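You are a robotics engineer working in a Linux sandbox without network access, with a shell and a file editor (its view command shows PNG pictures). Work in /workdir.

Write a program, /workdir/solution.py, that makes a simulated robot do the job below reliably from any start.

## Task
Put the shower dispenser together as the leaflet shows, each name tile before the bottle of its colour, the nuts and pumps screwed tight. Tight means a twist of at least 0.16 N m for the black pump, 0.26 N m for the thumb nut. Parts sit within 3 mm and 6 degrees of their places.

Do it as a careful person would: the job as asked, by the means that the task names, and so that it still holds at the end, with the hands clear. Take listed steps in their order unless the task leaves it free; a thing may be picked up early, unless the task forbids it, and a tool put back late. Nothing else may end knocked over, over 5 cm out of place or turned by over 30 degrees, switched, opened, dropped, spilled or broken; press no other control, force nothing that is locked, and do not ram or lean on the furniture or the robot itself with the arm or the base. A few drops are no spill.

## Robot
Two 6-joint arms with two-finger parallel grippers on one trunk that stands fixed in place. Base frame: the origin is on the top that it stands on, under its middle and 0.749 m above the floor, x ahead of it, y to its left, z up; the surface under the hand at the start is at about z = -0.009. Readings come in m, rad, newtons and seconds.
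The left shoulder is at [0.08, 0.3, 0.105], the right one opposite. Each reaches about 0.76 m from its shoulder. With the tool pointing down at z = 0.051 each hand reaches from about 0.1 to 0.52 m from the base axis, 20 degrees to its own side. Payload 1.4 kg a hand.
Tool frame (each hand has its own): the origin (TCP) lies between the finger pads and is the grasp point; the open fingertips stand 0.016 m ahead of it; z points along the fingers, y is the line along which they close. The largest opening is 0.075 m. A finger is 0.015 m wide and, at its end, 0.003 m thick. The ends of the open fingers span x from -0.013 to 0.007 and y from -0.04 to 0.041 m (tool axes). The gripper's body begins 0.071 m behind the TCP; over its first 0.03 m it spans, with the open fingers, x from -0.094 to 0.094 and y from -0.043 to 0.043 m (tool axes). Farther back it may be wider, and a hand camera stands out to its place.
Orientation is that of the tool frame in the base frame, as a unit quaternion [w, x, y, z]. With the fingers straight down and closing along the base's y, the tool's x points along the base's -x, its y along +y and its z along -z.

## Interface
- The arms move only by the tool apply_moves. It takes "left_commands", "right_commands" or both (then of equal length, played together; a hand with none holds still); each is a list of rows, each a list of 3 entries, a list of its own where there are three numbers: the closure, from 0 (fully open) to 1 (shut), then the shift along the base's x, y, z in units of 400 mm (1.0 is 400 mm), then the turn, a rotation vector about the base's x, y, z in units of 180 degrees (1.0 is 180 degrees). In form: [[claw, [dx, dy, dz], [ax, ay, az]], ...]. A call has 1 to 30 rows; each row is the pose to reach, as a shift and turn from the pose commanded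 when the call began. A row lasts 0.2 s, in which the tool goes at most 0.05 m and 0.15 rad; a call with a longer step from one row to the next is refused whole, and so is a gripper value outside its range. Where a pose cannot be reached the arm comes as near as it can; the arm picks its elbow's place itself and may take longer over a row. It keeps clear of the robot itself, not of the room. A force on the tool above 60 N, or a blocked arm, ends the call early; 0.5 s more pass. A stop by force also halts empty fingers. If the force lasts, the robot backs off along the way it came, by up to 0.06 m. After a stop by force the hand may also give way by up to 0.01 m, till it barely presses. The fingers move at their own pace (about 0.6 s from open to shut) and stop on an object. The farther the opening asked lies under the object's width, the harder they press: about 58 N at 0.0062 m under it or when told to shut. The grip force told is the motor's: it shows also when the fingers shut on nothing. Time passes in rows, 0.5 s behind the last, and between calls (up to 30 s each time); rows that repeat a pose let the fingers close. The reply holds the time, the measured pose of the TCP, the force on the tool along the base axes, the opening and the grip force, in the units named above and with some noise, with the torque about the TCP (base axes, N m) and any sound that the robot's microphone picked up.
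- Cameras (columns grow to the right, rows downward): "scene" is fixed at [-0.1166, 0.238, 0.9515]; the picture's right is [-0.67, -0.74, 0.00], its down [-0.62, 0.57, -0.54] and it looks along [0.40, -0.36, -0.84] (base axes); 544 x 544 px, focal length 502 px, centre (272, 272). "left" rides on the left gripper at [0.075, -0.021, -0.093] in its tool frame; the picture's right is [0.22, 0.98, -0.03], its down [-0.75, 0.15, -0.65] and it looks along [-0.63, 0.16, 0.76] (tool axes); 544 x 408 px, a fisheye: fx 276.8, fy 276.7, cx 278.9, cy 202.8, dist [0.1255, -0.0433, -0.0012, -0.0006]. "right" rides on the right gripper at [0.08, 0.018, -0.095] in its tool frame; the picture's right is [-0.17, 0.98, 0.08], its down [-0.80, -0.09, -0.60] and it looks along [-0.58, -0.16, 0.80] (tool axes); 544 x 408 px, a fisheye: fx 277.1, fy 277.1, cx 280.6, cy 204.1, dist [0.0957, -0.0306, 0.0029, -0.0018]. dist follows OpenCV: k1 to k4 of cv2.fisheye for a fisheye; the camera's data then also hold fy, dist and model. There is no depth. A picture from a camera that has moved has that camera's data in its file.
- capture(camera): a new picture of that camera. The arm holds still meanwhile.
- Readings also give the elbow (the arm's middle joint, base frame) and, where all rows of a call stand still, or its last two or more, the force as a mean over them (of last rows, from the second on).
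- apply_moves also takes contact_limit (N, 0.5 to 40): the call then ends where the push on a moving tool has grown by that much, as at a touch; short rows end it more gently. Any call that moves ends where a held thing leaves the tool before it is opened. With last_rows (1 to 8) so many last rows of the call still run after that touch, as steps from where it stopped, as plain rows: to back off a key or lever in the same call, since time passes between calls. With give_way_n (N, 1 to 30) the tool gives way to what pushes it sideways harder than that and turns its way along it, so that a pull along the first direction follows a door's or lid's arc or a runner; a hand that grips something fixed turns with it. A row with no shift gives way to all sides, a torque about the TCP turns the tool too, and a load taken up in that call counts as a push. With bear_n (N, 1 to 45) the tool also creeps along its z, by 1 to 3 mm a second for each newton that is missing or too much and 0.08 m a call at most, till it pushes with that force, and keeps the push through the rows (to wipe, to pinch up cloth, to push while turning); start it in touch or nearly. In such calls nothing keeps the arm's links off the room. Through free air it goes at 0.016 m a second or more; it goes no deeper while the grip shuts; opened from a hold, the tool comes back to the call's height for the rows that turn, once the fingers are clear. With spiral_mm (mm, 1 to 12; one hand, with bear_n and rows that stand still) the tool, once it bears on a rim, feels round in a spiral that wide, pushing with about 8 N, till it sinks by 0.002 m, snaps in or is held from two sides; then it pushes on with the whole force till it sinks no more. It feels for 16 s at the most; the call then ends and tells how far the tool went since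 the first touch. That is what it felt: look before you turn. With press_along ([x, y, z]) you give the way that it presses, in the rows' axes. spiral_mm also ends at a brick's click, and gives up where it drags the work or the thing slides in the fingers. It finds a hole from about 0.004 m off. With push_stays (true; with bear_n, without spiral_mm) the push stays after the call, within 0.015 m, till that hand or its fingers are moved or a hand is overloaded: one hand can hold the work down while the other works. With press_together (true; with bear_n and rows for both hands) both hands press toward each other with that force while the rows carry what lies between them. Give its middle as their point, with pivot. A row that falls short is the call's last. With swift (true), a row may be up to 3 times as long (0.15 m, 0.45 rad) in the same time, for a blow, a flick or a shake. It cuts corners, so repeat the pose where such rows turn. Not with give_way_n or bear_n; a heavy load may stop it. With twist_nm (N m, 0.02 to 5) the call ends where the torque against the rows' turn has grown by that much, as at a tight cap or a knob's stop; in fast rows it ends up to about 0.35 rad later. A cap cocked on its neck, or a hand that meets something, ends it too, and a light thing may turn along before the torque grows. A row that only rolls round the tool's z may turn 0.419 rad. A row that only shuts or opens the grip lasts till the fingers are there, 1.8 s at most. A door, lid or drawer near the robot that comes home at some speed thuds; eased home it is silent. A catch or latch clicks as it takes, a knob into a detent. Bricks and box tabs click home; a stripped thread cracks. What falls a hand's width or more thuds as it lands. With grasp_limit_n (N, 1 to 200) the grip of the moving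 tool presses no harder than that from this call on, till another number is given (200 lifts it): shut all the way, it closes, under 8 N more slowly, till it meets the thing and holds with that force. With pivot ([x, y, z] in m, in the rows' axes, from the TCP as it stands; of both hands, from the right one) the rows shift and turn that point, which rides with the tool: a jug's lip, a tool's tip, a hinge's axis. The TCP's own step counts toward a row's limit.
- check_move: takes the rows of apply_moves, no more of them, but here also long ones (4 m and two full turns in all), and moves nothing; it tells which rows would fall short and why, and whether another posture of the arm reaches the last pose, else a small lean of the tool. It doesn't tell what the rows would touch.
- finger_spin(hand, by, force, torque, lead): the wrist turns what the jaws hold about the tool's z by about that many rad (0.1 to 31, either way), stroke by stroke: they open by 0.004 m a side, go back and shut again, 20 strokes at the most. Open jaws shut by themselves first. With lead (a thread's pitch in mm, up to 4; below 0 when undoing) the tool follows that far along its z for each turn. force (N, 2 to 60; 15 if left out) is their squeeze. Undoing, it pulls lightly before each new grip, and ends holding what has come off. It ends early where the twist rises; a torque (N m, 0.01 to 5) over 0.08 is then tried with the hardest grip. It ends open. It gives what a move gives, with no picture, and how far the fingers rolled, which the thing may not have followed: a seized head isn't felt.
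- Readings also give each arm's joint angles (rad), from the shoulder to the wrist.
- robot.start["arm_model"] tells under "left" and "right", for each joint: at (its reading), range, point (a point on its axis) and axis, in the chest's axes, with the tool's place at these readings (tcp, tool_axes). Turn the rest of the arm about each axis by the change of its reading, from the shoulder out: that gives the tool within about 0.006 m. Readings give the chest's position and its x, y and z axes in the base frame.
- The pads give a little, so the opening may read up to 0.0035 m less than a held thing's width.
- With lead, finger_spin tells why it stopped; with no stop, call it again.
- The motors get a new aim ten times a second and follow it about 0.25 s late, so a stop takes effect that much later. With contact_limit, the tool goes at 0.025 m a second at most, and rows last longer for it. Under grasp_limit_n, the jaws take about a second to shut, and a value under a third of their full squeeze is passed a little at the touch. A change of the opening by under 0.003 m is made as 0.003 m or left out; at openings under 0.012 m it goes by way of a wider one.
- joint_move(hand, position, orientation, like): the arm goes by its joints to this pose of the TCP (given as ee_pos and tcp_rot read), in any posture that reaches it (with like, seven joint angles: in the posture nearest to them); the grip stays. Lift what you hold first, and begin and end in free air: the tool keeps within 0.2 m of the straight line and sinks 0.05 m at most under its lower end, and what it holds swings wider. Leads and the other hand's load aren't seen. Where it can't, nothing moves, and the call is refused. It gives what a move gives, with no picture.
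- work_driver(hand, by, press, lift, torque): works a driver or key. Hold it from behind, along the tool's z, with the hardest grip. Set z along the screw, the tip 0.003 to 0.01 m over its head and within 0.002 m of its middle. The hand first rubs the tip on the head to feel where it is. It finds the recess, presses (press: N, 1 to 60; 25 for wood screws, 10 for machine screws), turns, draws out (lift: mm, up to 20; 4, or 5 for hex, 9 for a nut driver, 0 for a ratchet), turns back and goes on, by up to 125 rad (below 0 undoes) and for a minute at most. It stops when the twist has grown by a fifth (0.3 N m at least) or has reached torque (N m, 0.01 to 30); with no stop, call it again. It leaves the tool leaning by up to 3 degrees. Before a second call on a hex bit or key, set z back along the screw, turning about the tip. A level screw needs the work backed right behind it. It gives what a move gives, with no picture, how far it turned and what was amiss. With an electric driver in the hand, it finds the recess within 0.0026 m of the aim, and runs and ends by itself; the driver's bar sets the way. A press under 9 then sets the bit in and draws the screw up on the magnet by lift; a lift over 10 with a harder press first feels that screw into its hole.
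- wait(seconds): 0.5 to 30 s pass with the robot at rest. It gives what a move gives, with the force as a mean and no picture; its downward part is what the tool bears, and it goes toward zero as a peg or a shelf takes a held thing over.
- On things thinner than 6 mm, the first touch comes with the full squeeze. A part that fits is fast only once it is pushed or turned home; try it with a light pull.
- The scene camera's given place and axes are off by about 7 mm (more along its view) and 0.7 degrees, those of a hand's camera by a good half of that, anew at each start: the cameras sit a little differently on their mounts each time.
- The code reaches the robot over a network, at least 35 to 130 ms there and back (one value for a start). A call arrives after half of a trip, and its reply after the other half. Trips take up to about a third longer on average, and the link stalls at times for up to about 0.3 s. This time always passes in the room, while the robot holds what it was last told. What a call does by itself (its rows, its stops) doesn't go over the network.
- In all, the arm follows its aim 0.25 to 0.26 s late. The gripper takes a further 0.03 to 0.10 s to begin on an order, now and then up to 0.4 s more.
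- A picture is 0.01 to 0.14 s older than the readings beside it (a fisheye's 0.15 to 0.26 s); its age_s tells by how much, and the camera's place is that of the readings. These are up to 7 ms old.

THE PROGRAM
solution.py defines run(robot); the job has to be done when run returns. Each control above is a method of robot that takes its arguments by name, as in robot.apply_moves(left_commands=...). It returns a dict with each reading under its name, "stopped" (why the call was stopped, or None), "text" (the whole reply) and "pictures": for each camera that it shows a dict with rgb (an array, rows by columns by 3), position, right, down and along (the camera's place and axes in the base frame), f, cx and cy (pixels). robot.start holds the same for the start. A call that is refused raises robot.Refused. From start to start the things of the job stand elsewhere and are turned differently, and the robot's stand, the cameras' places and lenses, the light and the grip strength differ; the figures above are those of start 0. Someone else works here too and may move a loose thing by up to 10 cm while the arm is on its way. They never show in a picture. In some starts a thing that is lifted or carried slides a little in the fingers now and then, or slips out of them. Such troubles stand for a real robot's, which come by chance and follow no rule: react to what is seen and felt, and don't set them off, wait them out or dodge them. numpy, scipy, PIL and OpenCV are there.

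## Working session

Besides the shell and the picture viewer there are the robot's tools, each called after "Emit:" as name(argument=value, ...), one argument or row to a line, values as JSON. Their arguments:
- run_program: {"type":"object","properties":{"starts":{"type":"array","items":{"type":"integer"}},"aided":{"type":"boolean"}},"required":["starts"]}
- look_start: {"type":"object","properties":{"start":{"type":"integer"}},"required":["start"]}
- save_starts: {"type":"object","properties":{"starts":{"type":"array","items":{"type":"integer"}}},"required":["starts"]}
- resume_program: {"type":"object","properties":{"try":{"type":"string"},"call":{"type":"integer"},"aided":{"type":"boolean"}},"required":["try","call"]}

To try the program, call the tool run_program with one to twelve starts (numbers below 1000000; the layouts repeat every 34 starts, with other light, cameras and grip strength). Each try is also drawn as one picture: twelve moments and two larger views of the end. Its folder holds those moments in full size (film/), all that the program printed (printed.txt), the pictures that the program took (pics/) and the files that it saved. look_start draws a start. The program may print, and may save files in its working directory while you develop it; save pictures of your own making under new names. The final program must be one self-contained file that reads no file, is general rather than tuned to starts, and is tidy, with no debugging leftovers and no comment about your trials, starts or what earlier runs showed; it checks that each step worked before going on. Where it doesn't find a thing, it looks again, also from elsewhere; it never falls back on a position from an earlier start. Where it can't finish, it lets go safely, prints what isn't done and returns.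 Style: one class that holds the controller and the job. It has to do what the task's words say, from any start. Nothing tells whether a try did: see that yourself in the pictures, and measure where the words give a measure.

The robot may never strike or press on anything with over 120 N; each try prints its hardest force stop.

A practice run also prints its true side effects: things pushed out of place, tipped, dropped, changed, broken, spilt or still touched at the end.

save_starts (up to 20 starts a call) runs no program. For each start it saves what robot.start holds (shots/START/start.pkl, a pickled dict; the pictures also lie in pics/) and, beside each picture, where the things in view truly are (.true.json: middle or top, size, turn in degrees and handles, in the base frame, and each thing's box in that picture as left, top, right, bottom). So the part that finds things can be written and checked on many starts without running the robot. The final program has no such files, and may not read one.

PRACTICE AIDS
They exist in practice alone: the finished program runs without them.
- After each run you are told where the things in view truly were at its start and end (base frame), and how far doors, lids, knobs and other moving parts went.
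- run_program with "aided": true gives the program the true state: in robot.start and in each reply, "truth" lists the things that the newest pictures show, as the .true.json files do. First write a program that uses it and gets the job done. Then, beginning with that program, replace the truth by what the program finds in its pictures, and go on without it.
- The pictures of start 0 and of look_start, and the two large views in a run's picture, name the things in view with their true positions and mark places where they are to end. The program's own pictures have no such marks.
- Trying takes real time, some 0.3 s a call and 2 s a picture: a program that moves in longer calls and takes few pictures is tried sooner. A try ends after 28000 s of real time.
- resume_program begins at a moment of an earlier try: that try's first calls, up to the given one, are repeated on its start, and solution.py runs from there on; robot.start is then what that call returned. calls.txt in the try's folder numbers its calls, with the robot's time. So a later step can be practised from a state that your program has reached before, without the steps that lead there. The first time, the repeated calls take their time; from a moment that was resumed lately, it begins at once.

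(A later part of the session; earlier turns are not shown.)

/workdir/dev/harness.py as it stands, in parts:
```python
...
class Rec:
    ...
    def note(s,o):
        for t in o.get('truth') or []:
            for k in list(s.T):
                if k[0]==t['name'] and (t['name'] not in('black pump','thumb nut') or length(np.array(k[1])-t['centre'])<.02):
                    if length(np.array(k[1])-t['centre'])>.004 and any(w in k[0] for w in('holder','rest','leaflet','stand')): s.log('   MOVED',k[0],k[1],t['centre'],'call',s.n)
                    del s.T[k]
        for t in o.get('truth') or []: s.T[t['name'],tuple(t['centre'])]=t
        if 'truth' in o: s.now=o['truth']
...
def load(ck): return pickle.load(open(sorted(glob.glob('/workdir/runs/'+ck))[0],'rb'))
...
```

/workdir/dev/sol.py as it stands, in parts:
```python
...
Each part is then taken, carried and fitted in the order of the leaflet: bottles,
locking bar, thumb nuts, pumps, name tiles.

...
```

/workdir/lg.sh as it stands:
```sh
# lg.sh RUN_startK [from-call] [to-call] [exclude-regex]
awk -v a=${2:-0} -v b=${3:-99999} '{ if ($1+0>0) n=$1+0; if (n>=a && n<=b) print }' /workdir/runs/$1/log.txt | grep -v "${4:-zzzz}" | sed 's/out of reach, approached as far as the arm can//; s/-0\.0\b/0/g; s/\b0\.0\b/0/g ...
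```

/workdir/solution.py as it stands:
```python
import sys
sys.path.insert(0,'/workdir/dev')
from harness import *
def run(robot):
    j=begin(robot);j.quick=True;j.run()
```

```bash
cd /workdir && ls runs | tr '\n' ' '; for r in 006 007 008 009; do d=$(ls -d runs/${r}_* | head -1); echo; echo == $d; cat $d/solution.py | head -40 | cut -c1-190; done
```

```text
003_start0 004_start0 005_start16 005_start3 005_start33 006_start3 007_start3 008_start3 009_start3 010_start34 010_start35 010_start36 010_start37 010_start38 010_start39 010_start40 010_start41 010_start42 010_start43 010_start44 010_start45 011_start0 011_start1 011_start3 012_start0 013_start0 014_start0 015_start1 016_start1 017_start1 018_start1 019_start1 020_start1 021_start1 022_start1 023_start1 024_start1 025_start1 026_start1 027_start1 028_start1 029_start0 029_start1 029_start10 029_start11 029_start12 029_start2 029_start3 029_start4 029_start5 029_start6 029_start8 029_start9 
== runs/006_start3
import sys;sys.path.insert(0,'/workdir/dev')
from ex import *
def run(robot):
    e=Ex(robot);D=[]
    q0=np.array([0,0.1,1.3,1.35,0,0])
    e.jm(left=q0,right=q0)
    def step(ds,tag):
        e.send({h:[fk(h,q0+np.radians(d)*np.array([1,1,-1,1,1,1])) for d in ds] for h in SIDE})
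        D.append((tag,e.r['clock'],ds[-1],[np.degrees(q_from(h,e.r[h+'_joint angles'])-q0)*np.array([1,1,-1,1,1,1]) for h in SIDE],[e.r[h+'_contact_force'] for h in SIDE]))
    for d in list(np.arange(0,2.6,.25))+list(np.arange(2.5,-2.6,-.25))+[-2.5]*6+[0]*6: step([d],'ramp')
    for d in [2,0,2,0,-2,-2,3,3,1,1,4,4]: step([d],'step')
    for a,b in [(4,-2),(-2,2),(2,-2),(-2,2)]: step(np.linspace(a,b,8),'slow');step([b],'slow')
    pickle.dump(D,open('d.pkl','wb'))

== runs/007_start3
import sys;sys.path.insert(0,'/workdir/dev')
from ex import *
def run(robot):
    e=Ex(robot);D=[];rng=np.random.default_rng(0)
    q0=np.array([0,0.1,1.3,1.35,0,0]);band=np.radians([.55,1.2,1.25,1.4,1.,.95])
    e.jm(left=q0,right=q0)
    Q=lambda h:q_from(h,e.r[h+'_joint angles'])
    def go(f,tag,t):
        b={h:Q(h) for h in SIDE};rows={h:f(h) for h in SIDE}
        e.send({h:[fk(h,q) for q in rows[h]] for h in SIDE})
        for h in SIDE: D.append((tag,h,np.degrees(Q(h)-t),1000*(e.pose(h)[0]-fk(h,t)[0]),np.degrees(b[h]-t),np.degrees(rows[h][0]-t)))
    sg=np.array([1,1,-1,1,1,1])
    for k in range(10):
        for tag,amps,rep in(('A',np.linspace(2.2,.8,10),1),('A2',np.linspace(3,1,10),1),('B',np.linspace(1.6,.7,8),2)):
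            t=q0+np.radians(rng.uniform(-1,1,6))
            go(lambda h:[t+sg*band*a*(-1)**i for i,a in enumerate(amps) for _ in range(rep)]+[t],tag,t)
        for tag,rep,g0,kp in(('C',3,.85,0),('D',1,1.2,1)):
            t=q0+np.radians(rng.uniform(-1,1,6));G={h:np.full(6,g0) for h in SIDE}
            for it in range(4):
                b={h:t-Q(h) for h in SIDE}
                go(lambda h:[t+(kp*b[h]+np.sign(b[h])*band*G[h])*(np.abs(b[h])>.0018)]*rep+[t],tag+str(it),t)
                for h in SIDE:
                    a=t-Q(h);G[h]+=np.where(np.abs(b[h])>.0018,np.where(a*b[h]>.6*b[h]**2,.15,0)+np.where(a*np.sign(b[h])<-.0018,-.12,0),0)
    pickle.dump(D,open('d.pkl','wb'))
    np.set_printoptions(precision=2,suppress=True,linewidth=150)
    for tag in sorted({d[0] for d in D}):
        a=np.array([d[2] for d in D if d[0]==tag]);p=np.array([d[3] for d in D if d[0]==tag])
        print(tag,a.mean(0),a.std(0),np.sqrt((p**2).mean(0)))

== runs/008_start3
import sys;sys.path.insert(0,'/workdir/dev')
from ex import *
def run(robot):
    e=Ex(robot);D=[];rng=np.random.default_rng(0)
    q0=np.array([0,0.1,1.3,1.35,0,0]);band=np.radians([.55,1.2,1.25,1.4,1.,.95])
    e.jm(left=q0,right=q0)
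    Q=lambda h:q_from(h,e.r[h+'_joint angles'])
    def go(f,tag,t):
        b={h:Q(h) for h in SIDE};rows={h:f(h) for h in SIDE}
        e.send({h:[fk(h,q) for q in rows[h]] for h in SIDE})
        for h in SIDE: D.append((tag,h,np.degrees(Q(h)-t),1000*(e.pose(h)[0]-fk(h,t)[0]),np.degrees(b[h]-t),np.degrees(rows[h][0]-t)))
    sg=np.array([1,1,-1,1,1,1])
    for k in range(8):
        for tag,amps,rep in(('A',np.linspace(2.2,.8,10),1),('A2',np.linspace(1.7,1,14),1),('B',np.linspace(1.6,.7,8),2)):
            t=q0+np.radians(rng.uniform(-1,1,6))
            go(lambda h:[t+sg*band*a*(-1)**i for i,a in enumerate(amps) for _ in range(rep)]+[t],tag,t)
        for tag,rep,g0,kp in(('C',3,.85,0),('D',1,1.2,1)):
            t=q0+np.radians(rng.uniform(-1,1,6));G={h:np.full(6,g0) for h in SIDE}
            for it in range(4):
                b={h:t-Q(h) for h in SIDE}
                go(lambda h:[t+(kp*b[h]+np.sign(b[h])*band*G[h])*(np.abs(b[h])>.0018)]*rep+[t],tag+str(it),t)
                for h in SIDE:
                    a=t-Q(h);G[h]+=np.where(np.abs(b[h])>.0018,np.where(a*b[h]>.6*b[h]**2,.15,0)+np.where(a*np.sign(b[h])<-.0018,-.12,0),0)
    pickle.dump(D,open('d.pkl','wb'))
    np.set_printoptions(precision=2,suppress=True,linewidth=150)
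    for tag in sorted({d[0] for d in D}):
        a=np.array([d[2] for d in D if d[0]==tag]);p=np.array([d[3] for d in D if d[0]==tag])
        print(tag,a.mean(0),a.std(0),np.sqrt((p**2).mean(0)))

== runs/009_start3
import sys;sys.path.insert(0,'/workdir/dev')
from ex import *
def run(robot):
    e=Ex(robot);D=[];rng=np.random.default_rng(0)
    q0=np.array([0,0.1,1.3,1.35,0,0]);band=np.radians([.55,1.2,1.25,1.4,1.,.95])
    e.jm(left=q0,right=q0)
    Q=lambda h:q_from(h,e.r[h+'_joint angles'])
    def go(f,tag,t):
        b={h:Q(h) for h in SIDE};rows={h:f(h) for h in SIDE}
        e.send({h:[fk(h,q) for q in rows[h]] for h in SIDE})
        for h in SIDE: D.append((tag,h,np.degrees(Q(h)-t),1000*(e.pose(h)[0]-fk(h,t)[0]),np.degrees(b[h]-t),np.degrees(rows[h][0]-t)))
    sg=np.array([1,1,-1,1,1,1])
    for k in range(8):
        for tag,amps,rep in(('A',np.linspace(2.2,.8,10),1),('A2',np.linspace(1.7,1,14),1),('B',np.linspace(1.6,.7,8),2)):
            t=q0+np.radians(rng.uniform(-1,1,6))
            go(lambda h:[t+sg*band*a*(-1)**i for i,a in enumerate(amps) for _ in range(rep)]+[t],tag,t)
        for tag,rep,g0,kp in(('C',3,.85,0),('D',1,1.2,1)):
            t=q0+np.radians(rng.uniform(-1,1,6));G={h:np.full(6,g0) for h in SIDE}
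            for it in range(4):
                b={h:t-Q(h) for h in SIDE}
                go(lambda h:[t+(kp*b[h]+np.sign(b[h])*band*G[h])*(np.abs(b[h])>.0018)]*rep+[t],tag+str(it),t)
                for h in SIDE:
                    a=t-Q(h);G[h]+=np.where(np.abs(b[h])>.0018,np.where(a*b[h]>.6*b[h]**2,.15,0)+np.where(a*np.sign(b[h])<-.0018,-.12,0),0)
    pickle.dump(D,open('d.pkl','wb'))
    np.set_printoptions(precision=2,suppress=True,linewidth=150)
    for tag in sorted({d[0] for d in D}):
        a=np.array([d[2] for d in D if d[0]==tag]);p=np.array([d[3] for d in D if d[0]==tag])
        print(tag,a.mean(0),a.std(0),np.sqrt((p**2).mean(0)))
```

```bash
cd /workdir && cat runs/009_start3/printed.txt; python - <<'E'
import pickle,numpy as np
np.set_printoptions(precision=2,suppress=True,linewidth=150)
D=pickle.load(open('runs/006_start3/d.pkl','rb'))
for d in D[:34]+D[38:40]+D[44:]: print(d[0],'%.2f'%d[2],d[2]-d[3][0],d[2]-d[3][1])
E
```

```text
A [0.07 0.34 0.43 0.06 0.2  0.05] [0.16 0.2  0.31 0.22 0.25 0.23] [1.37 0.84 4.15]
A2 [0.01 0.04 0.15 0.11 0.09 0.03] [0.22 0.37 0.26 0.32 0.3  0.25] [1.57 1.07 2.86]
B [-0.05  0.09  0.34 -0.12  0.05 -0.1 ] [0.07 0.13 0.21 0.18 0.07 0.08] [0.52 0.59 2.11]
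C0 [-0.07  0.16  0.23 -0.02 -0.03  0.03] [0.17 0.18 0.26 0.26 0.2  0.24] [1.01 1.02 2.38]
C1 [-0.04  0.15  0.18 -0.03 -0.05  0.04] [0.16 0.19 0.26 0.21 0.13 0.13] [0.83 0.91 2.05]
C2 [-0.03  0.07  0.11 -0.04 -0.04  0.02] [0.08 0.18 0.34 0.14 0.07 0.12] [0.91 0.59 1.61]
C3 [-0.03  0.02  0.1   0.05 -0.03  0.  ] [0.07 0.16 0.18 0.1  0.05 0.06] [0.69 0.5  1.3 ]
D0 [-0.02  0.11  0.49 -0.02  0.06  0.02] [0.28 0.22 0.55 0.33 0.1  0.14] [2.64 1.61 4.33]
D1 [ 0.02  0.07  0.04 -0.08  0.04  0.03] [0.09 0.13 0.35 0.09 0.08 0.07] [0.82 0.75 1.79]
D2 [-0.02  0.06  0.09 -0.02  0.02  0.02] [0.11 0.12 0.14 0.12 0.12 0.09] [0.53 0.75 1.18]
D3 [0.   0.04 0.07 0.   0.02 0.01] [0.1  0.11 0.16 0.13 0.07 0.06] [0.38 0.65 0.97]
ramp 0.00 [ 0.8   0.52  1.72 -0.74 -0.62  1.09] [-0.57 -0.34 -0.8  -1.38  0.68 -0.92]
ramp 0.25 [ 0.94  0.77  1.97 -0.49 -0.37  1.34] [-0.32 -0.09 -0.44 -1.01  0.87 -0.72]
ramp 0.50 [ 0.79  1.02  1.53 -0.24 -0.18  1.3 ] [-0.07  0.16 -0.19 -0.76  1.12 -0.47]
ramp 0.75 [0.64 1.27 1.84 0.01 0.07 0.86] [ 0.18  0.41 -0.05 -0.51  1.37 -0.22]
ramp 1.00 [0.6  1.4  2.03 0.26 0.32 1.  ] [ 0.08  0.54  0.2  -0.26  1.22  0.03]
ramp 1.25 [0.56 0.96 1.59 0.51 0.46 0.96] [ 0.33  0.79  0.45 -0.01  1.35  0.28]
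ramp 1.50 [0.7  1.16 1.84 0.76 0.71 0.93] [0.53 1.04 0.7  0.24 0.92 0.41]
ramp 1.75 [0.43 1.29 1.86 1.01 0.84 0.83] [0.66 1.29 0.95 0.49 0.94 0.66]
ramp 2.00 [0.62 1.43 2.11 1.26 0.98 0.91] [0.51 0.62 0.8  0.74 1.01 0.8 ]
ramp 2.25 [0.47 1.28 1.79 1.39 0.94 0.93] [0.65 0.76 1.05 0.87 1.15 0.93]
ramp 2.50 [0.49 1.24 1.64 1.35 1.02 0.9 ] [0.49 0.84 0.84 1.07 0.88 1.01]
ramp 2.50 [0.38 0.72 1.24 0.84 0.91 0.49] [0.49 0.84 0.84 0.95 0.71 1.01]
ramp 2.25 [0.13 0.59 0.99 0.59 0.66 0.36] [0.24 0.59 0.59 0.7  0.46 0.76]
ramp 2.00 [-0.01  0.34  0.74  0.34  0.41  0.11] [-0.01  0.45  0.34  0.45  0.33  0.51]
ramp 1.75 [-0.14  0.09  0.49  0.09  0.16 -0.14] [-0.14  0.2   0.09  0.2   0.08  0.26]
ramp 1.50 [-0.28 -0.16  0.24 -0.05  0.02 -0.39] [-0.22 -0.05 -0.16  0.07 -0.17  0.12]
ramp 1.25 [-0.53 -0.41 -0.01 -0.3  -0.23 -0.53] [-0.35 -0.3  -0.41 -0.3  -0.37 -0.13]
ramp 1.00 [-0.72 -0.66 -0.26 -0.55 -0.48 -0.78] [-0.6  -0.55 -0.6  -0.43 -0.62 -0.38]
ramp 0.75 [-0.97 -0.91 -0.51 -0.8  -0.73 -1.03] [-0.74 -0.8  -0.85 -0.68 -0.87 -0.63]
ramp 0.50 [-0.7  -1.16 -0.76 -0.93 -0.92 -0.88] [-0.59 -1.05 -0.99 -0.93 -1.   -0.88]
ramp 0.25 [-0.72 -1.41 -1.01 -1.18 -1.17 -0.95] [-0.55 -1.3  -0.95 -1.18 -1.02 -0.95]
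ramp 0.00 [-0.4  -1.55 -0.97 -1.26 -0.79 -0.92] [-0.57 -1.55 -1.09 -1.43 -0.99 -0.8 ]
ramp -0.25 [-0.54 -1.8  -1.22 -1.51 -1.04 -0.94] [-0.42 -1.74 -1.05 -1.4  -1.06 -0.77]
ramp -0.50 [-0.5  -1.19 -0.67 -1.07 -0.89 -0.67] [-0.39 -1.36 -0.79 -1.47 -0.91 -0.9 ]
ramp -0.75 [-0.58 -1.44 -0.92 -1.09 -0.97 -0.75] [-0.58 -1.44 -0.64 -1.32 -0.93 -0.75]
ramp -1.00 [-0.71 -1.29 -0.66 -0.94 -1.22 -0.89] [-0.6  -1.69 -0.89 -1.46 -1.01 -0.83]
ramp -1.25 [-0.73 -1.42 -0.91 -1.08 -1.35 -1.08] [-0.45 -1.59 -0.85 -1.48 -0.86 -0.85]
ramp -1.50 [-0.41 -1.56 -1.1  -1.16 -0.92 -0.58] [-0.58 -1.79 -0.98 -1.56 -1.   -0.98]
ramp -1.75 [-0.43 -1.35 -0.72 -1.01 -0.94 -0.78] [-0.66 -1.23 -0.43 -1.12 -0.96 -0.55]
ramp -2.00 [-0.62 -1.37 -0.68 -0.85 -1.19 -1.03] [-0.68 -1.6  -0.68 -1.37 -1.09 -0.8 ]
ramp -2.25 [-0.65 -1.45 -0.76 -0.82 -1.26 -0.93] [-0.47 -1.51 -0.82 -1.28 -0.83 -0.93]
ramp -2.50 [-0.61 -1.3  -0.61 -0.84 -1.23 -0.78] [-0.61 -1.35 -0.67 -1.35 -1.02 -0.72]
ramp -2.50 [-0.61 -1.3  -0.61 -0.84 -1.23 -0.72] [-0.38 -1.35 -0.67 -1.24 -0.79 -0.61]
ramp -2.50 [-0.61 -1.3  -0.61 -0.84 -1.23 -0.72] [-0.38 -1.35 -0.67 -1.24 -0.79 -0.61]
ramp 0.00 [0.52 1.15 1.83 1.55 0.99 1.2 ] [0.57 1.03 1.49 1.26 1.08 1.38]
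ramp 0.00 [0.52 1.15 1.72 1.38 0.99 0.8 ] [0.57 1.03 1.49 1.26 1.02 1.32]
step 2.00 [0.62 1.03 1.71 1.66 1.61 1.31] [0.51 1.26 1.83 2.06 1.19 1.2 ]
step 0.00 [-0.52 -0.86 -0.4  -0.57 -0.62 -0.57] [-0.52 -0.74 -0.17 -0.17 -0.81 -0.57]
step 2.00 [0.51 1.14 1.6  1.37 0.92 1.03] [0.68 1.26 1.71 1.66 0.9  1.31]
step 0.00 [-0.4  -0.86 -0.4  -0.57 -0.91 -0.92] [-0.52 -0.74 -0.29 -0.34 -0.81 -0.52]
step -2.00 [-0.4  -0.97 -0.57 -1.26 -1.42 -0.91] [-0.28 -1.66 -1.08 -1.77 -1.21 -0.91]
step -2.00 [-0.4  -0.8  -0.4  -0.85 -0.9  -0.51] [-0.28 -1.6  -1.08 -1.37 -0.92 -0.68]
step 3.00 [0.42 1.34 2.31 1.85 1.41 1.22] [0.48 0.94 1.4  1.62 1.1  1.4 ]
step 3.00 [0.42 1.22 1.8  1.45 1.01 0.88] [0.48 0.94 1.34 1.34 0.81 1.22]
step 1.00 [-0.49 -0.66 -0.2  -0.55 -0.82 -0.72] [-0.6  -0.95 -0.66 -0.66 -0.9  -0.6 ]
step 1.00 [-0.38 -0.66 -0.2  -0.55 -0.82 -0.6 ] [-0.49 -0.95 -0.66 -0.66 -0.9  -0.6 ]
step 4.00 [0.62 1.25 2.34 1.94 1.38 0.91] [0.62 1.14 1.71 1.82 1.18 1.19]
step 4.00 [0.62 1.25 2.11 1.77 0.97 0.79] [0.5  1.14 1.54 1.65 1.01 1.08]
slow -2.00 [-0.62 -1.37 -0.8  -1.14 -1.42 -1.03] [-0.4  -1.26 -0.28 -1.14 -0.98 -0.68]
slow -2.00 [-0.62 -1.37 -0.8  -0.97 -1.19 -0.8 ] [-0.4  -1.2  -0.28 -0.74 -0.92 -0.51]
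slow 2.00 [0.68 1.26 1.83 1.66 1.32 1.08] [0.62 1.14 1.54 1.66 1.07 1.08]
slow 2.00 [0.51 1.26 1.83 1.54 0.92 0.8 ] [0.62 1.14 1.54 1.43 1.01 1.03]
slow -2.00 [-0.4  -1.6  -0.91 -1.14 -1.01 -0.91] [-0.62 -1.37 -0.57 -1.14 -1.09 -0.8 ]
slow -2.00 [-0.4  -1.26 -0.68 -0.85 -1.01 -0.8 ] [-0.62 -1.37 -0.57 -1.03 -1.09 -0.8 ]
slow 2.00 [0.51 1.03 1.6  1.66 1.21 1.08] [0.51 0.91 1.43 1.54 1.01 1.2 ]
slow 2.00 [0.51 1.03 1.6  1.54 0.92 1.03] [0.4  0.91 1.31 1.26 0.79 1.03]
```

```bash
cd /workdir && for s in 0 1 3 6 9; do echo == $s; ./lg.sh 029_start$s | grep 'touch.*pump\|rubbed.*pump\|RETRY pump\|SEATED black\|TIGHT pump\|TAKE pump' | sed 's/black pump//' | awk '!($3=="touch" && $6+0>60)' | cut -c1-110; done
```

```text
== 0
1475 t2397 TAKE pump right cost 1.4 lean -72 w33 [ 0.089 -0.554  0.02 ] 
1506 t2450 touch [-0.3 4.2 10.8 | 0.4 -0.5 -0.8]  (-6 9) foot 59 yaw 233 tilt 0
1516 t2482 rubbed 9 False [1.3 11.4 11.3 | -0.4 -5.1 0.9]  (-5 13) foot 57 yaw 235 tilt 6
1516 t2482 RETRY pump
1542 t2518 touch [1.0 4.2 13.1 | 0.7 -0.1 -1.6]  (-3 11) foot 60 yaw 235 tilt 1
1552 t2550 rubbed 9 False [-0.1 10.3 13.1 | 1.4 -3.4 -1.6]  (-4 14) foot 57 yaw 235 tilt 4
1552 t2550 RETRY pump
1574 t2583 touch [0.2 0.2 11.5 | 0.5 0.1 -0.8]  (-4 8) foot 59 yaw 235 tilt 1
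1576 t2587 rubbed 1 True [-0.2 -0.8 5.2 | -0.8 -1.1 -0.5]  (-5 5) foot 52 yaw 236 tilt 1
1579 t2590 touch [-0.5 0.9 2.7 | 0.5 -0.4 -0.4]  (-5 7) foot 50 yaw 236 tilt 1
1586 t2605 SEATED  (-5 5) foot 50 yaw 236 tilt 0 want foot 49
1692 t2810 SEATED  (2 8) foot 43 yaw 168 tilt 0 want foot 43
1692 t2810 TIGHT pump 2.19
1693 t2815 TAKE pump right cost 1.6 lean -72 w33 [ 0.184 -0.609  0.016] 
1751 t2896 touch [-4.3 0.3 10.2 | -0.4 -1.5 1.6]  (-10 5) foot 58 yaw 238 tilt 1
1761 t2928 rubbed 9 False [-6.3 -12.0 11.2 | 3.6 -4.9 12.6]  (-11 -2) foot 56 yaw 248 tilt 6
1761 t2928 RETRY pump
1791 t2968 touch [-4.2 1.4 10.0 | -0.3 -1.1 1.4]  (-10 11) foot 58 yaw 236 tilt 1
1801 t3000 rubbed 9 False [-7.8 -13.9 10.6 | 2.8 -4.3 13.6]  (-11 0) foot 57 yaw 248 tilt 5
1801 t3000 RETRY pump
1833 t3042 touch [-4.4 1.7 11.1 | 0.2 -0.8 1.0]  (-10 12) foot 59 yaw 235 tilt 1
1843 t3074 rubbed 9 False [-7.6 -19.8 9.9 | 4.1 -3.9 12.2]  (-11 0) foot 57 yaw 244 tilt 5
1843 t3074 RETRY pump
1863 t3092 RETRY pump
1885 t3143 TAKE pump right cost 2.2 lean -72 w33 [ 0.195 -0.422  0.019] 
1931 t3215 TAKE pump right cost 1.7 lean -72 w33 [ 0.195 -0.421  0.021] 
1996 t3302 touch [-3.0 1.6 11.8 | 0.4 0.2 3.6]  (-9 7) foot 59 yaw 223 tilt 0
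2006 t3334 rubbed 9 False [-6.5 -5.9 12.3 | 5.2 -0.5 19.0]  (-12 3) foot 58 yaw 239 tilt 5
2006 t3334 RETRY pump
2049 t3388 touch [-2.9 2.3 10.8 | -0.5 0.1 4.8]  (-9 10) foot 59 yaw 225 tilt 0
2059 t3421 rubbed 9 False [-7.8 -11.2 9.8 | 2.7 -0.9 20.9]  (-15 1) foot 59 yaw 242 tilt 4
2059 t3421 RETRY pump
2088 t3458 touch [-1.1 3.7 9.6 | -1.5 -0.9 2.1]  (-10 3) foot 58 yaw 220 tilt 5
2098 t3490 rubbed 9 False [-4.0 -6.6 10.5 | 3.2 -0.9 16.0]  (-14 1) foot 59 yaw 236 tilt 3
2098 t3490 RETRY pump
2143 t3547 touch [-3.5 -0.9 9.8 | -0.5 0.3 4.0]  (-12 9) foot 59 yaw 225 tilt 0
2153 t3579 rubbed 9 False [-5.6 -9.8 8.5 | 3.9 -0.2 20.5]  (-12 0) foot 58 yaw 241 tilt 5
2153 t3579 RETRY pump
2174 t3634 TAKE pump right cost 2.4 lean 60 w33 [ 0.416 -0.057  0.02 ] 
2209 t3691 TAKE pump right cost 2.1 lean -72 w33 [ 0.416 -0.056  0.021] 
2261 t3766 touch [-4.6 0.4 9.4 | -0.8 -1.2 1.8]  (-9 1) foot 58 yaw 264 tilt 1
2271 t3798 rubbed 9 False [-8.9 -8.3 9.6 | 3.4 -1.6 15.5]  (-13 -6) foot 58 yaw -83 tilt 4
2271 t3798 RETRY pump
2306 t3840 touch [-4.7 0.5 10.6 | -0.2 -1.5 1.7]  (-13 -1) foot 58 yaw 263 tilt 2
2316 t3872 rubbed 9 False [-7.2 -8.9 10.0 | 3.5 -5.1 14.5]  (-13 -4) foot 55 yaw -85 tilt 7
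2316 t3872 RETRY pump
2336 t3892 RETRY pump
2369 t3931 touch [-3.1 -1.2 10.1 | -0.4 -1.0 0.7]  (-13 -0) foot 58 yaw 261 tilt 1
2379 t3963 rubbed 9 False [-5.6 -5.7 10.6 | 3.4 -4.8 13.3]  (-14 -4) foot 56 yaw -86 tilt 6
2379 t3963 RETRY pump
2401 t4018 TAKE pump right cost 1.9 lean -72 w33 [ 0.409 -0.098  0.023] 
2445 t4085 TAKE pump right cost 2.7 lean -72 w33 [ 0.411 -0.092  0.017] 
2505 t4166 touch [-2.3 -0.9 9.0 | -1.0 -2.6 -1.1]  (-4 5) foot 58 yaw 216 tilt 3
2515 t4198 rubbed 9 False [-9.0 -22.0 7.6 | 0.4 -6.1 12.6]  (-13 2) foot 56 yaw 233 tilt 6
2515 t4198 RETRY pump
2539 t4230 RETRY pump
2581 t4311 TAKE pump right cost 2.6 lean -72 w33 [ 0.111 -0.46   0.019] 
2644 t4398 touch [-2.1 0.5 8.7 | -1.0 -0.7 3.6]  (-8 4) foot 59 yaw 242 tilt 1
== 1
447 t885 TAKE pump right cost 14.2 lean 115 w4 [ 0.291 -0.321  0.024] spot [ 0.438 -0.226]
489 t954 TAKE pump right cost 1.4 lean -72 w31 [ 0.441 -0.232  0.016] 
534 t1032 TAKE pump right cost 1.5 lean -72 w31 [ 0.445 -0.229  0.012] 
605 t1127 touch [3.8 9.9 9.4 | -2.4 2.2 8.5]  (-2 3) foot 54 yaw -60 tilt 5
615 t1160 rubbed 9 False [14.7 6.5 19.1 | -2.3 15.8 35.4]  (2 -1) foot 63 yaw -29 tilt 13
615 t1160 RETRY pump
651 t1208 RETRY pump
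704 t1273 touch [1.4 10.8 12.1 | -0.9 2.8 7.3]  (-11 5) foot 55 yaw -58 tilt 3
714 t1306 rubbed 9 False [7.3 -2.0 15.9 | -0.1 14.2 33.6]  (-12 2) foot 57 yaw -38 tilt 13
714 t1306 RETRY pump
833 t1526 TAKE pump right cost 1.9 lean 60 w31 [ 0.426 -0.186  0.014] 
883 t1606 TAKE pump right cost 2.9 lean 60 w31 [ 0.427 -0.187  0.013] 
929 t1671 RETRY pump
950 t1691 RETRY pump
976 t1718 RETRY pump
997 t1740 RETRY pump
1018 t1792 TAKE pump left cost inf lean -60 w31 [ 0.354 -0.468  0.014] 
1038 t1825 TAKE pump right cost 3.4 lean -84 w31 [ 0.351 -0.466  0.019] 
1060 t1853 TAKE pump left cost inf lean -60 w31 [ 0.2   -0.37   0.018] 
== 3
436 t844 TAKE pump right cost 2.3 lean -84 w32 [ 0.473 -0.343  0.016] 
468 t900 touch [-2.1 0.9 3.3 | -0.5 -0.7 0.2]  (-9 5) foot 49 yaw 240 tilt 1
470 t901 touch [-0.3 0 2.7 | 0.3 0 -0.3]  (-7 5) foot 49 yaw 240 tilt 0
477 t917 SEATED  (-7 5) foot 49 yaw 240 tilt 0 want foot 47
632 t1202 SEATED  (8 3) foot 42 yaw 113 tilt 0 want foot 42
632 t1202 TIGHT pump 2.57
633 t1207 TAKE pump right cost 2.5 lean 60 w32 [ 0.15  -0.476  0.02 ] 
677 t1279 touch [-0.1 2.8 9.2 | -0.9 -2.2 -3.0]  (-6 0) foot 56 yaw -74 tilt 3
687 t1310 rubbed 9 False [-6.5 7.2 8.9 | -5.4 -7.5 -10.0]  (-10 4) foot 53 yaw -81 tilt 10
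687 t1310 RETRY pump
712 t1343 touch [1.7 -4.4 10.5 | 0.1 -0.7 -0.4]  (-5 -7) foot 57 yaw -71 tilt 1
722 t1376 rubbed 9 False [-7.7 -8.4 8.4 | 16.2 -11.3 -3.8]  (-12 -6) foot 52 yaw -74 tilt 12
722 t1376 RETRY pump
742 t1399 touch [-6.1 -6.8 30.4 | 0.9 -6.1 -4.6]  (-13 -10) foot 75 yaw -75 tilt 5
745 t1408 touch [-1.9 -4.3 9.8 | 1.6 -2.1 -0.5]  (-10 -8) foot 57 yaw -71 tilt 2
== 6
612 t1044 TAKE pump right cost 3.5 lean -84 w31 [ 0.357 -0.323  0.015] 
642 t1091 touch [-1.8 1.4 9.2 | -0.4 -0.7 0.1]  (-9 4) foot 55 yaw 248 tilt 1
649 t1113 rubbed 6 True [0.1 -0.3 2.6 | 0.5 0.7 0.5]  (-6 4) foot 48 yaw 248 tilt 1
651 t1114 touch [0.5 -0.1 1.2 | 0.3 0.7 0.2]  (-6 4) foot 47 yaw 248 tilt 0
659 t1136 SEATED  (-7 4) foot 47 yaw 248 tilt 0 want foot 45
830 t1453 SEATED  (-2 6) foot 40 yaw 190 tilt 0 want foot 40
830 t1453 TIGHT pump 2.16
831 t1456 TAKE pump right cost 7.4 lean -115 w31 [ 0.259 -0.36   0.02 ] spot [0.143 0.003]
862 t1510 TAKE pump left cost 2.1 lean 60 w31 [0.143 0.008 0.017] 
915 t1586 touch [-2.5 -2.6 9.2 | 2.1 0.9 3.9]  (-10 -7) foot 55 yaw -52 tilt 2
925 t1618 rubbed 9 False [1.8 -10.6 10.1 | 4.3 3.5 7.6]  (-8 -13) foot 55 yaw -49 tilt 6
925 t1618 RETRY pump
971 t1675 touch [-1.3 -1.4 8.8 | 1.6 1.8 4.2]  (-10 -5) foot 55 yaw -52 tilt 3
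981 t1708 rubbed 9 False [10.3 -8.0 8.5 | 4.9 7.6 9.5]  (-0 -10) foot 54 yaw -47 tilt 10
981 t1708 RETRY pump
1019 t1753 touch [-2.3 -0.9 9.9 | 2.1 0.9 4.9]  (-11 -5) foot 55 yaw -52 tilt 3
1029 t1786 rubbed 9 False [5.9 -9.8 9.6 | 5.6 4.8 10.0]  (-5 -12) foot 54 yaw -47 tilt 9
1029 t1786 RETRY pump
1047 t1806 RETRY pump
1069 t1860 TAKE pump left cost 2.5 lean 60 w31 [0.421 0.408 0.015] 
1119 t1936 touch [-0.4 -0.3 6.5 | -1.1 1.4 0.9]  (-8 -3) foot 52 yaw -66 tilt 2
1121 t1940 rubbed 1 True [-3.1 -3.4 6.0 | -2.6 0.3 0.9]  (-11 -7) foot 51 yaw -66 tilt 3
1124 t1943 touch [-0.7 0.2 2.0 | -0.4 0.4 -0.2]  (-8 -2) foot 47 yaw -68 tilt 0
1130 t1951 SEATED  (-8 -2) foot 47 yaw -68 tilt 0 want foot 45
1582 t2684 SEATED  (-6 3) foot 40 yaw 238 tilt 0 want foot 40
1582 t2684 TIGHT pump 2.21
1583 t2689 TAKE pump left cost inf lean -60 w31 [0.434 0.127 0.018] 
1599 t2720 TAKE pump left cost inf lean -60 w31 [0.434 0.127 0.021] 
== 9
818 t1368 TAKE pump right cost 1.9 lean -84 w30 [ 0.32  -0.414  0.013] 
853 t1421 touch [-1.0 0.7 2.6 | -1.3 -1.5 -0.3]  (-9 2) foot 44 yaw 250 tilt 1
855 t1422 touch [-0.4 0.5 1.9 | 0.3 -0.1 -0.2]  (-8 3) foot 45 yaw 250 tilt 0
861 t1435 SEATED  (-8 3) foot 45 yaw 250 tilt 0 want foot 44
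965 t1647 SEATED  (-7 2) foot 39 yaw 253 tilt 0 want foot 39
965 t1647 TIGHT pump 1.99
966 t1652 TAKE pump right cost 10.2 lean 115 w4 [ 0.382 -0.536  0.016] spot [ 0.163 -0.498]
998 t1714 TAKE pump right cost 6.0 lean 100 w30 [ 0.167 -0.496  0.016] spot [ 0.148 -0.031]
1166 t1990 TAKE pump right cost 2.4 lean 60 w30 [ 0.159 -0.03   0.017] 
1211 t2057 TAKE pump left cost 2.0 lean -84 w30 [ 0.155 -0.027  0.012] 
1261 t2117 RETRY pump
1281 t2138 RETRY pump
1300 t2161 touch [-2.6 -3.4 9.2 | 2.3 -1.8 -2.6]  (-10 -0) foot 52 yaw 253 tilt 3
1310 t2188 rubbed 9 False [-18.4 -9.7 13.1 | 9.9 -9.2 -28.4]  (-11 2) foot 53 yaw 227 tilt 11
1310 t2188 RETRY pump
1347 t2235 RETRY pump
1371 t2289 TAKE pump right cost 3.0 lean -84 w30 [ 0.279 -0.358  0.014] 
1424 t2353 RETRY pump
1444 t2370 RETRY pump
1480 t2409 RETRY pump
1504 t2438 RETRY pump
1534 t2512 TAKE pump right cost 2.1 lean -72 w30 [ 0.243 -0.334  0.017] 
1620 t2613 touch [0.5 -2.4 9.4 | -1.8 -1.0 1.0]  (-6 -2) foot 53 yaw 262 tilt 1
1630 t2645 rubbed 9 False [5.4 -20.3 11.9 | -10.7 -1.3 10.1]  (-3 -8) foot 54 yaw 268 tilt 4
1630 t2645 RETRY pump
1650 t2665 RETRY pump
1689 t2708 touch [-0.3 -3.6 10.4 | -1.9 -0.3 -1.4]  (-5 3) foot 50 yaw 259 tilt 5
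1691 t2712 rubbed 1 True [-1.9 -8.9 3.8 | -4.2 -0.4 0.2]  (-8 -2) foot 45 yaw 261 tilt 2
1693 t2714 touch [-0.7 -5.3 2.5 | -1.8 0.7 0.7]  (-8 -1) foot 45 yaw 261 tilt 2
1701 t2727 SEATED  (-6 3) foot 45 yaw 261 tilt 0 want foot 44
```

```bash
cd /workdir && for s in 0 1 6 8 9; do echo == $s; ./lg.sh 029_start$s | grep 'touch.*nut\|rubbed.*nut\|RETRY nut\|SEATED thumb\|TAKE nut' | sed 's/thumb nut//' | cut -c1-100; done | head -90
```

```text
== 0
1137 t1812 TAKE nut right cost 1.8 lean -10 w28 [ 0.089 -0.492 -0.002] 
1165 t1847 touch [-0.1 -0.1 2.6 | -0.3 0.4 -0.8]  (-1 -2) foot 140 yaw -50 tilt 1
1169 t1858 rubbed 3 False [0.2 -0.2 2.6 | -0.3 0.1 -0.7]  (-1 -2) foot 140 yaw -49 tilt 0
1169 t1858 RETRY nut
1182 t1869 touch [-0.5 -0.7 2.2 | -0.4 0.1 -1.2]  (-2 -2) foot 140 yaw -50 tilt 1
1186 t1880 rubbed 3 False [0.9 -1.1 2.5 | -0.9 -1.4 -1.5]  (-2 -2) foot 139 yaw -50 tilt 1
1186 t1880 RETRY nut
1197 t1889 touch [-0.1 -0.9 3.0 | -1.3 -0.7 -1.0]  (-2 -2) foot 139 yaw -46 tilt 1
1201 t1900 rubbed 3 False [-2.5 -0.7 3.3 | -1.3 -0.5 -0.6]  (-3 -2) foot 139 yaw -46 tilt 1
1201 t1900 RETRY nut
1213 t1910 touch [-1.1 -0.2 2.4 | -1.6 -0.7 0.4]  (-2 -2) foot 139 yaw -45 tilt 1
1217 t1921 rubbed 3 False [-3.5 0.3 3.0 | -3.1 -0.2 0.5]  (-5 -1) foot 139 yaw -44 tilt 3
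1217 t1921 RETRY nut
1239 t1969 TAKE nut right cost 1.7 lean -20 w28 [0.165 0.025 0.001] 
1262 t1996 touch [-1.0 -0.2 0.9 | -0.2 -0.5 -2.1]  (-0 -0) foot 136 yaw 61 tilt 0
1264 t1998 touch [-0.7 0.4 1.3 | 0.4 -0.1 -0.7]  (-0 -0) foot 136 yaw 63 tilt 0
1270 t2006 SEATED  (-0 -0) foot 136 yaw 63 tilt 0 want foot 136
1293 t2048 TAKE nut left cost inf lean -0 w28 [ 0.181 -0.578 -0.   ] 
1309 t2085 TAKE nut right cost 7.7 lean -40 w28 [ 0.181 -0.578  0.001] 
1342 t2149 TAKE nut right cost 10.2 lean -40 w28 [ 0.181 -0.577  0.   ] 
1378 t2216 TAKE nut left cost inf lean -0 w28 [ 0.18  -0.578 -0.   ] 
1395 t2260 TAKE nut right cost 6.0 lean -40 w28 [ 0.179 -0.577  0.   ] 
1426 t2296 touch [0.5 2.1 -0.5 | -1.7 0.5 1.0]  (-0 -0) foot 136 yaw -18 tilt 0
1428 t2297 touch [0.1 3.0 0.2 | 0.6 0 0.1]  (-0 -0) foot 136 yaw -19 tilt 0
1434 t2310 SEATED  (-0 -0) foot 136 yaw -19 tilt 0 want foot 136
== 1
292 t599 TAKE nut right cost 1.7 lean -20 w26 [ 0.533 -0.291  0.001] 
318 t638 touch [-0.5 0.9 -0.2 | -1.2 -0.2 -1.1]  (-0 -1) foot 128 yaw 101 tilt 0
320 t640 touch [-0.6 0.9 0 | 0.2 0.4 -0.3]  (-0 -1) foot 128 yaw 101 tilt 0
326 t653 SEATED  (-0 -1) foot 128 yaw 101 tilt 0 want foot 128
350 t704 TAKE nut right cost 7.3 lean -0 w26 [ 0.146 -0.324 -0.002] spot [ 0.434 -0.091]
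374 t753 TAKE nut left cost 2.2 lean -30 w26 [ 0.439 -0.094 -0.   ] 
395 t781 touch [1.4 2.4 -0.3 | -0.5 0.2 0.8]  (0 1) foot 128 yaw 127 tilt 0
397 t783 touch [1.5 2.2 0.1 | 0.4 -0.3 0.5]  (0 1) foot 128 yaw 127 tilt 0
403 t793 SEATED  (0 1) foot 128 yaw 127 tilt 0 want foot 128
== 6
470 t824 TAKE nut left cost 1.7 lean -10 w26 [ 0.13  -0.053  0.   ] 
492 t854 touch [0.8 1.6 -1.6 | -0.4 0.3 -1.6]  (1 1) foot 126 yaw -9 tilt 0
494 t855 touch [0.7 1.6 -1.4 | 0.6 -0.3 -0.4]  (1 1) foot 126 yaw -9 tilt 0
500 t866 SEATED  (1 1) foot 126 yaw -7 tilt 0 want foot 127
522 t910 TAKE nut left cost 1.8 lean -20 w26 [0.45  0.002 0.002] 
557 t950 touch [0 -0.4 -0.1 | 0.9 0.7 1.6]  (-0 1) foot 126 yaw 176 tilt 0
559 t951 touch [0 0.2 -0.3 | 1.0 0.3 0.5]  (-0 1) foot 126 yaw 175 tilt 0
565 t961 SEATED  (-0 1) foot 126 yaw 175 tilt 0 want foot 127
== 8
288 t524 TAKE nut right cost 2.2 lean -20 w26 [ 0.315 -0.605  0.   ] 
311 t555 touch [-0.3 0.9 -1.2 | -1.6 0 -1.2]  (1 1) foot 129 yaw 162 tilt 0
313 t556 touch [-0.6 1.0 -1.0 | -0.1 -0.2 -0.6]  (1 1) foot 129 yaw 162 tilt 0
319 t567 SEATED  (1 1) foot 129 yaw 162 tilt 0 want foot 128
340 t610 TAKE nut right cost 2.9 lean 20 w26 [ 0.442 -0.176  0.   ] 
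363 t648 touch [0.5 -0.6 -0.6 | -1.5 -0.2 -0.4]  (-0 1) foot 129 yaw 7 tilt 0
365 t649 touch [-0.1 -1.0 -0.2 | -0.7 -0.2 0.6]  (-0 1) foot 129 yaw 8 tilt 0
371 t660 SEATED  (-0 1) foot 129 yaw 8 tilt 0 want foot 128
== 9
485 t813 TAKE nut right cost 2.1 lean -20 w25 [ 0.189 -0.4   -0.002] 
510 t845 touch [-0.4 1.3 -1.0 | 0 -0.9 0.1]  (-0 1) foot 123 yaw 219 tilt 0
512 t846 touch [-0.5 1.2 -0.6 | 0.5 -0.3 0.1]  (-0 1) foot 124 yaw 219 tilt 0
518 t857 SEATED  (-0 1) foot 124 yaw 219 tilt 0 want foot 123
544 t910 TAKE nut left cost 3.3 lean -40 w25 [ 0.129 -0.238 -0.   ] 
579 t962 TAKE nut right cost 3.9 lean 35 w25 [ 0.13  -0.237 -0.001] 
605 t1014 TAKE nut left cost 4.3 lean 35 w25 [ 0.129 -0.239 -0.001] 
624 t1050 TAKE nut left cost 5.1 lean -40 w25 [ 0.128 -0.237 -0.   ] 
749 t1254 TAKE nut right cost 4.8 lean 20 w25 [ 0.121 -0.238 -0.001] 
770 t1281 touch [0.2 0.1 -0.5 | -0.7 -0.8 0.2]  (-1 0) foot 125 yaw 159 tilt 1
772 t1282 touch [0.7 -0.4 -2.7 | -0.5 -0.6 -0.2]  (-1 -1) foot 123 yaw 159 tilt 0
778 t1292 SEATED  (-1 -1) foot 124 yaw 159 tilt 0 want foot 123
```

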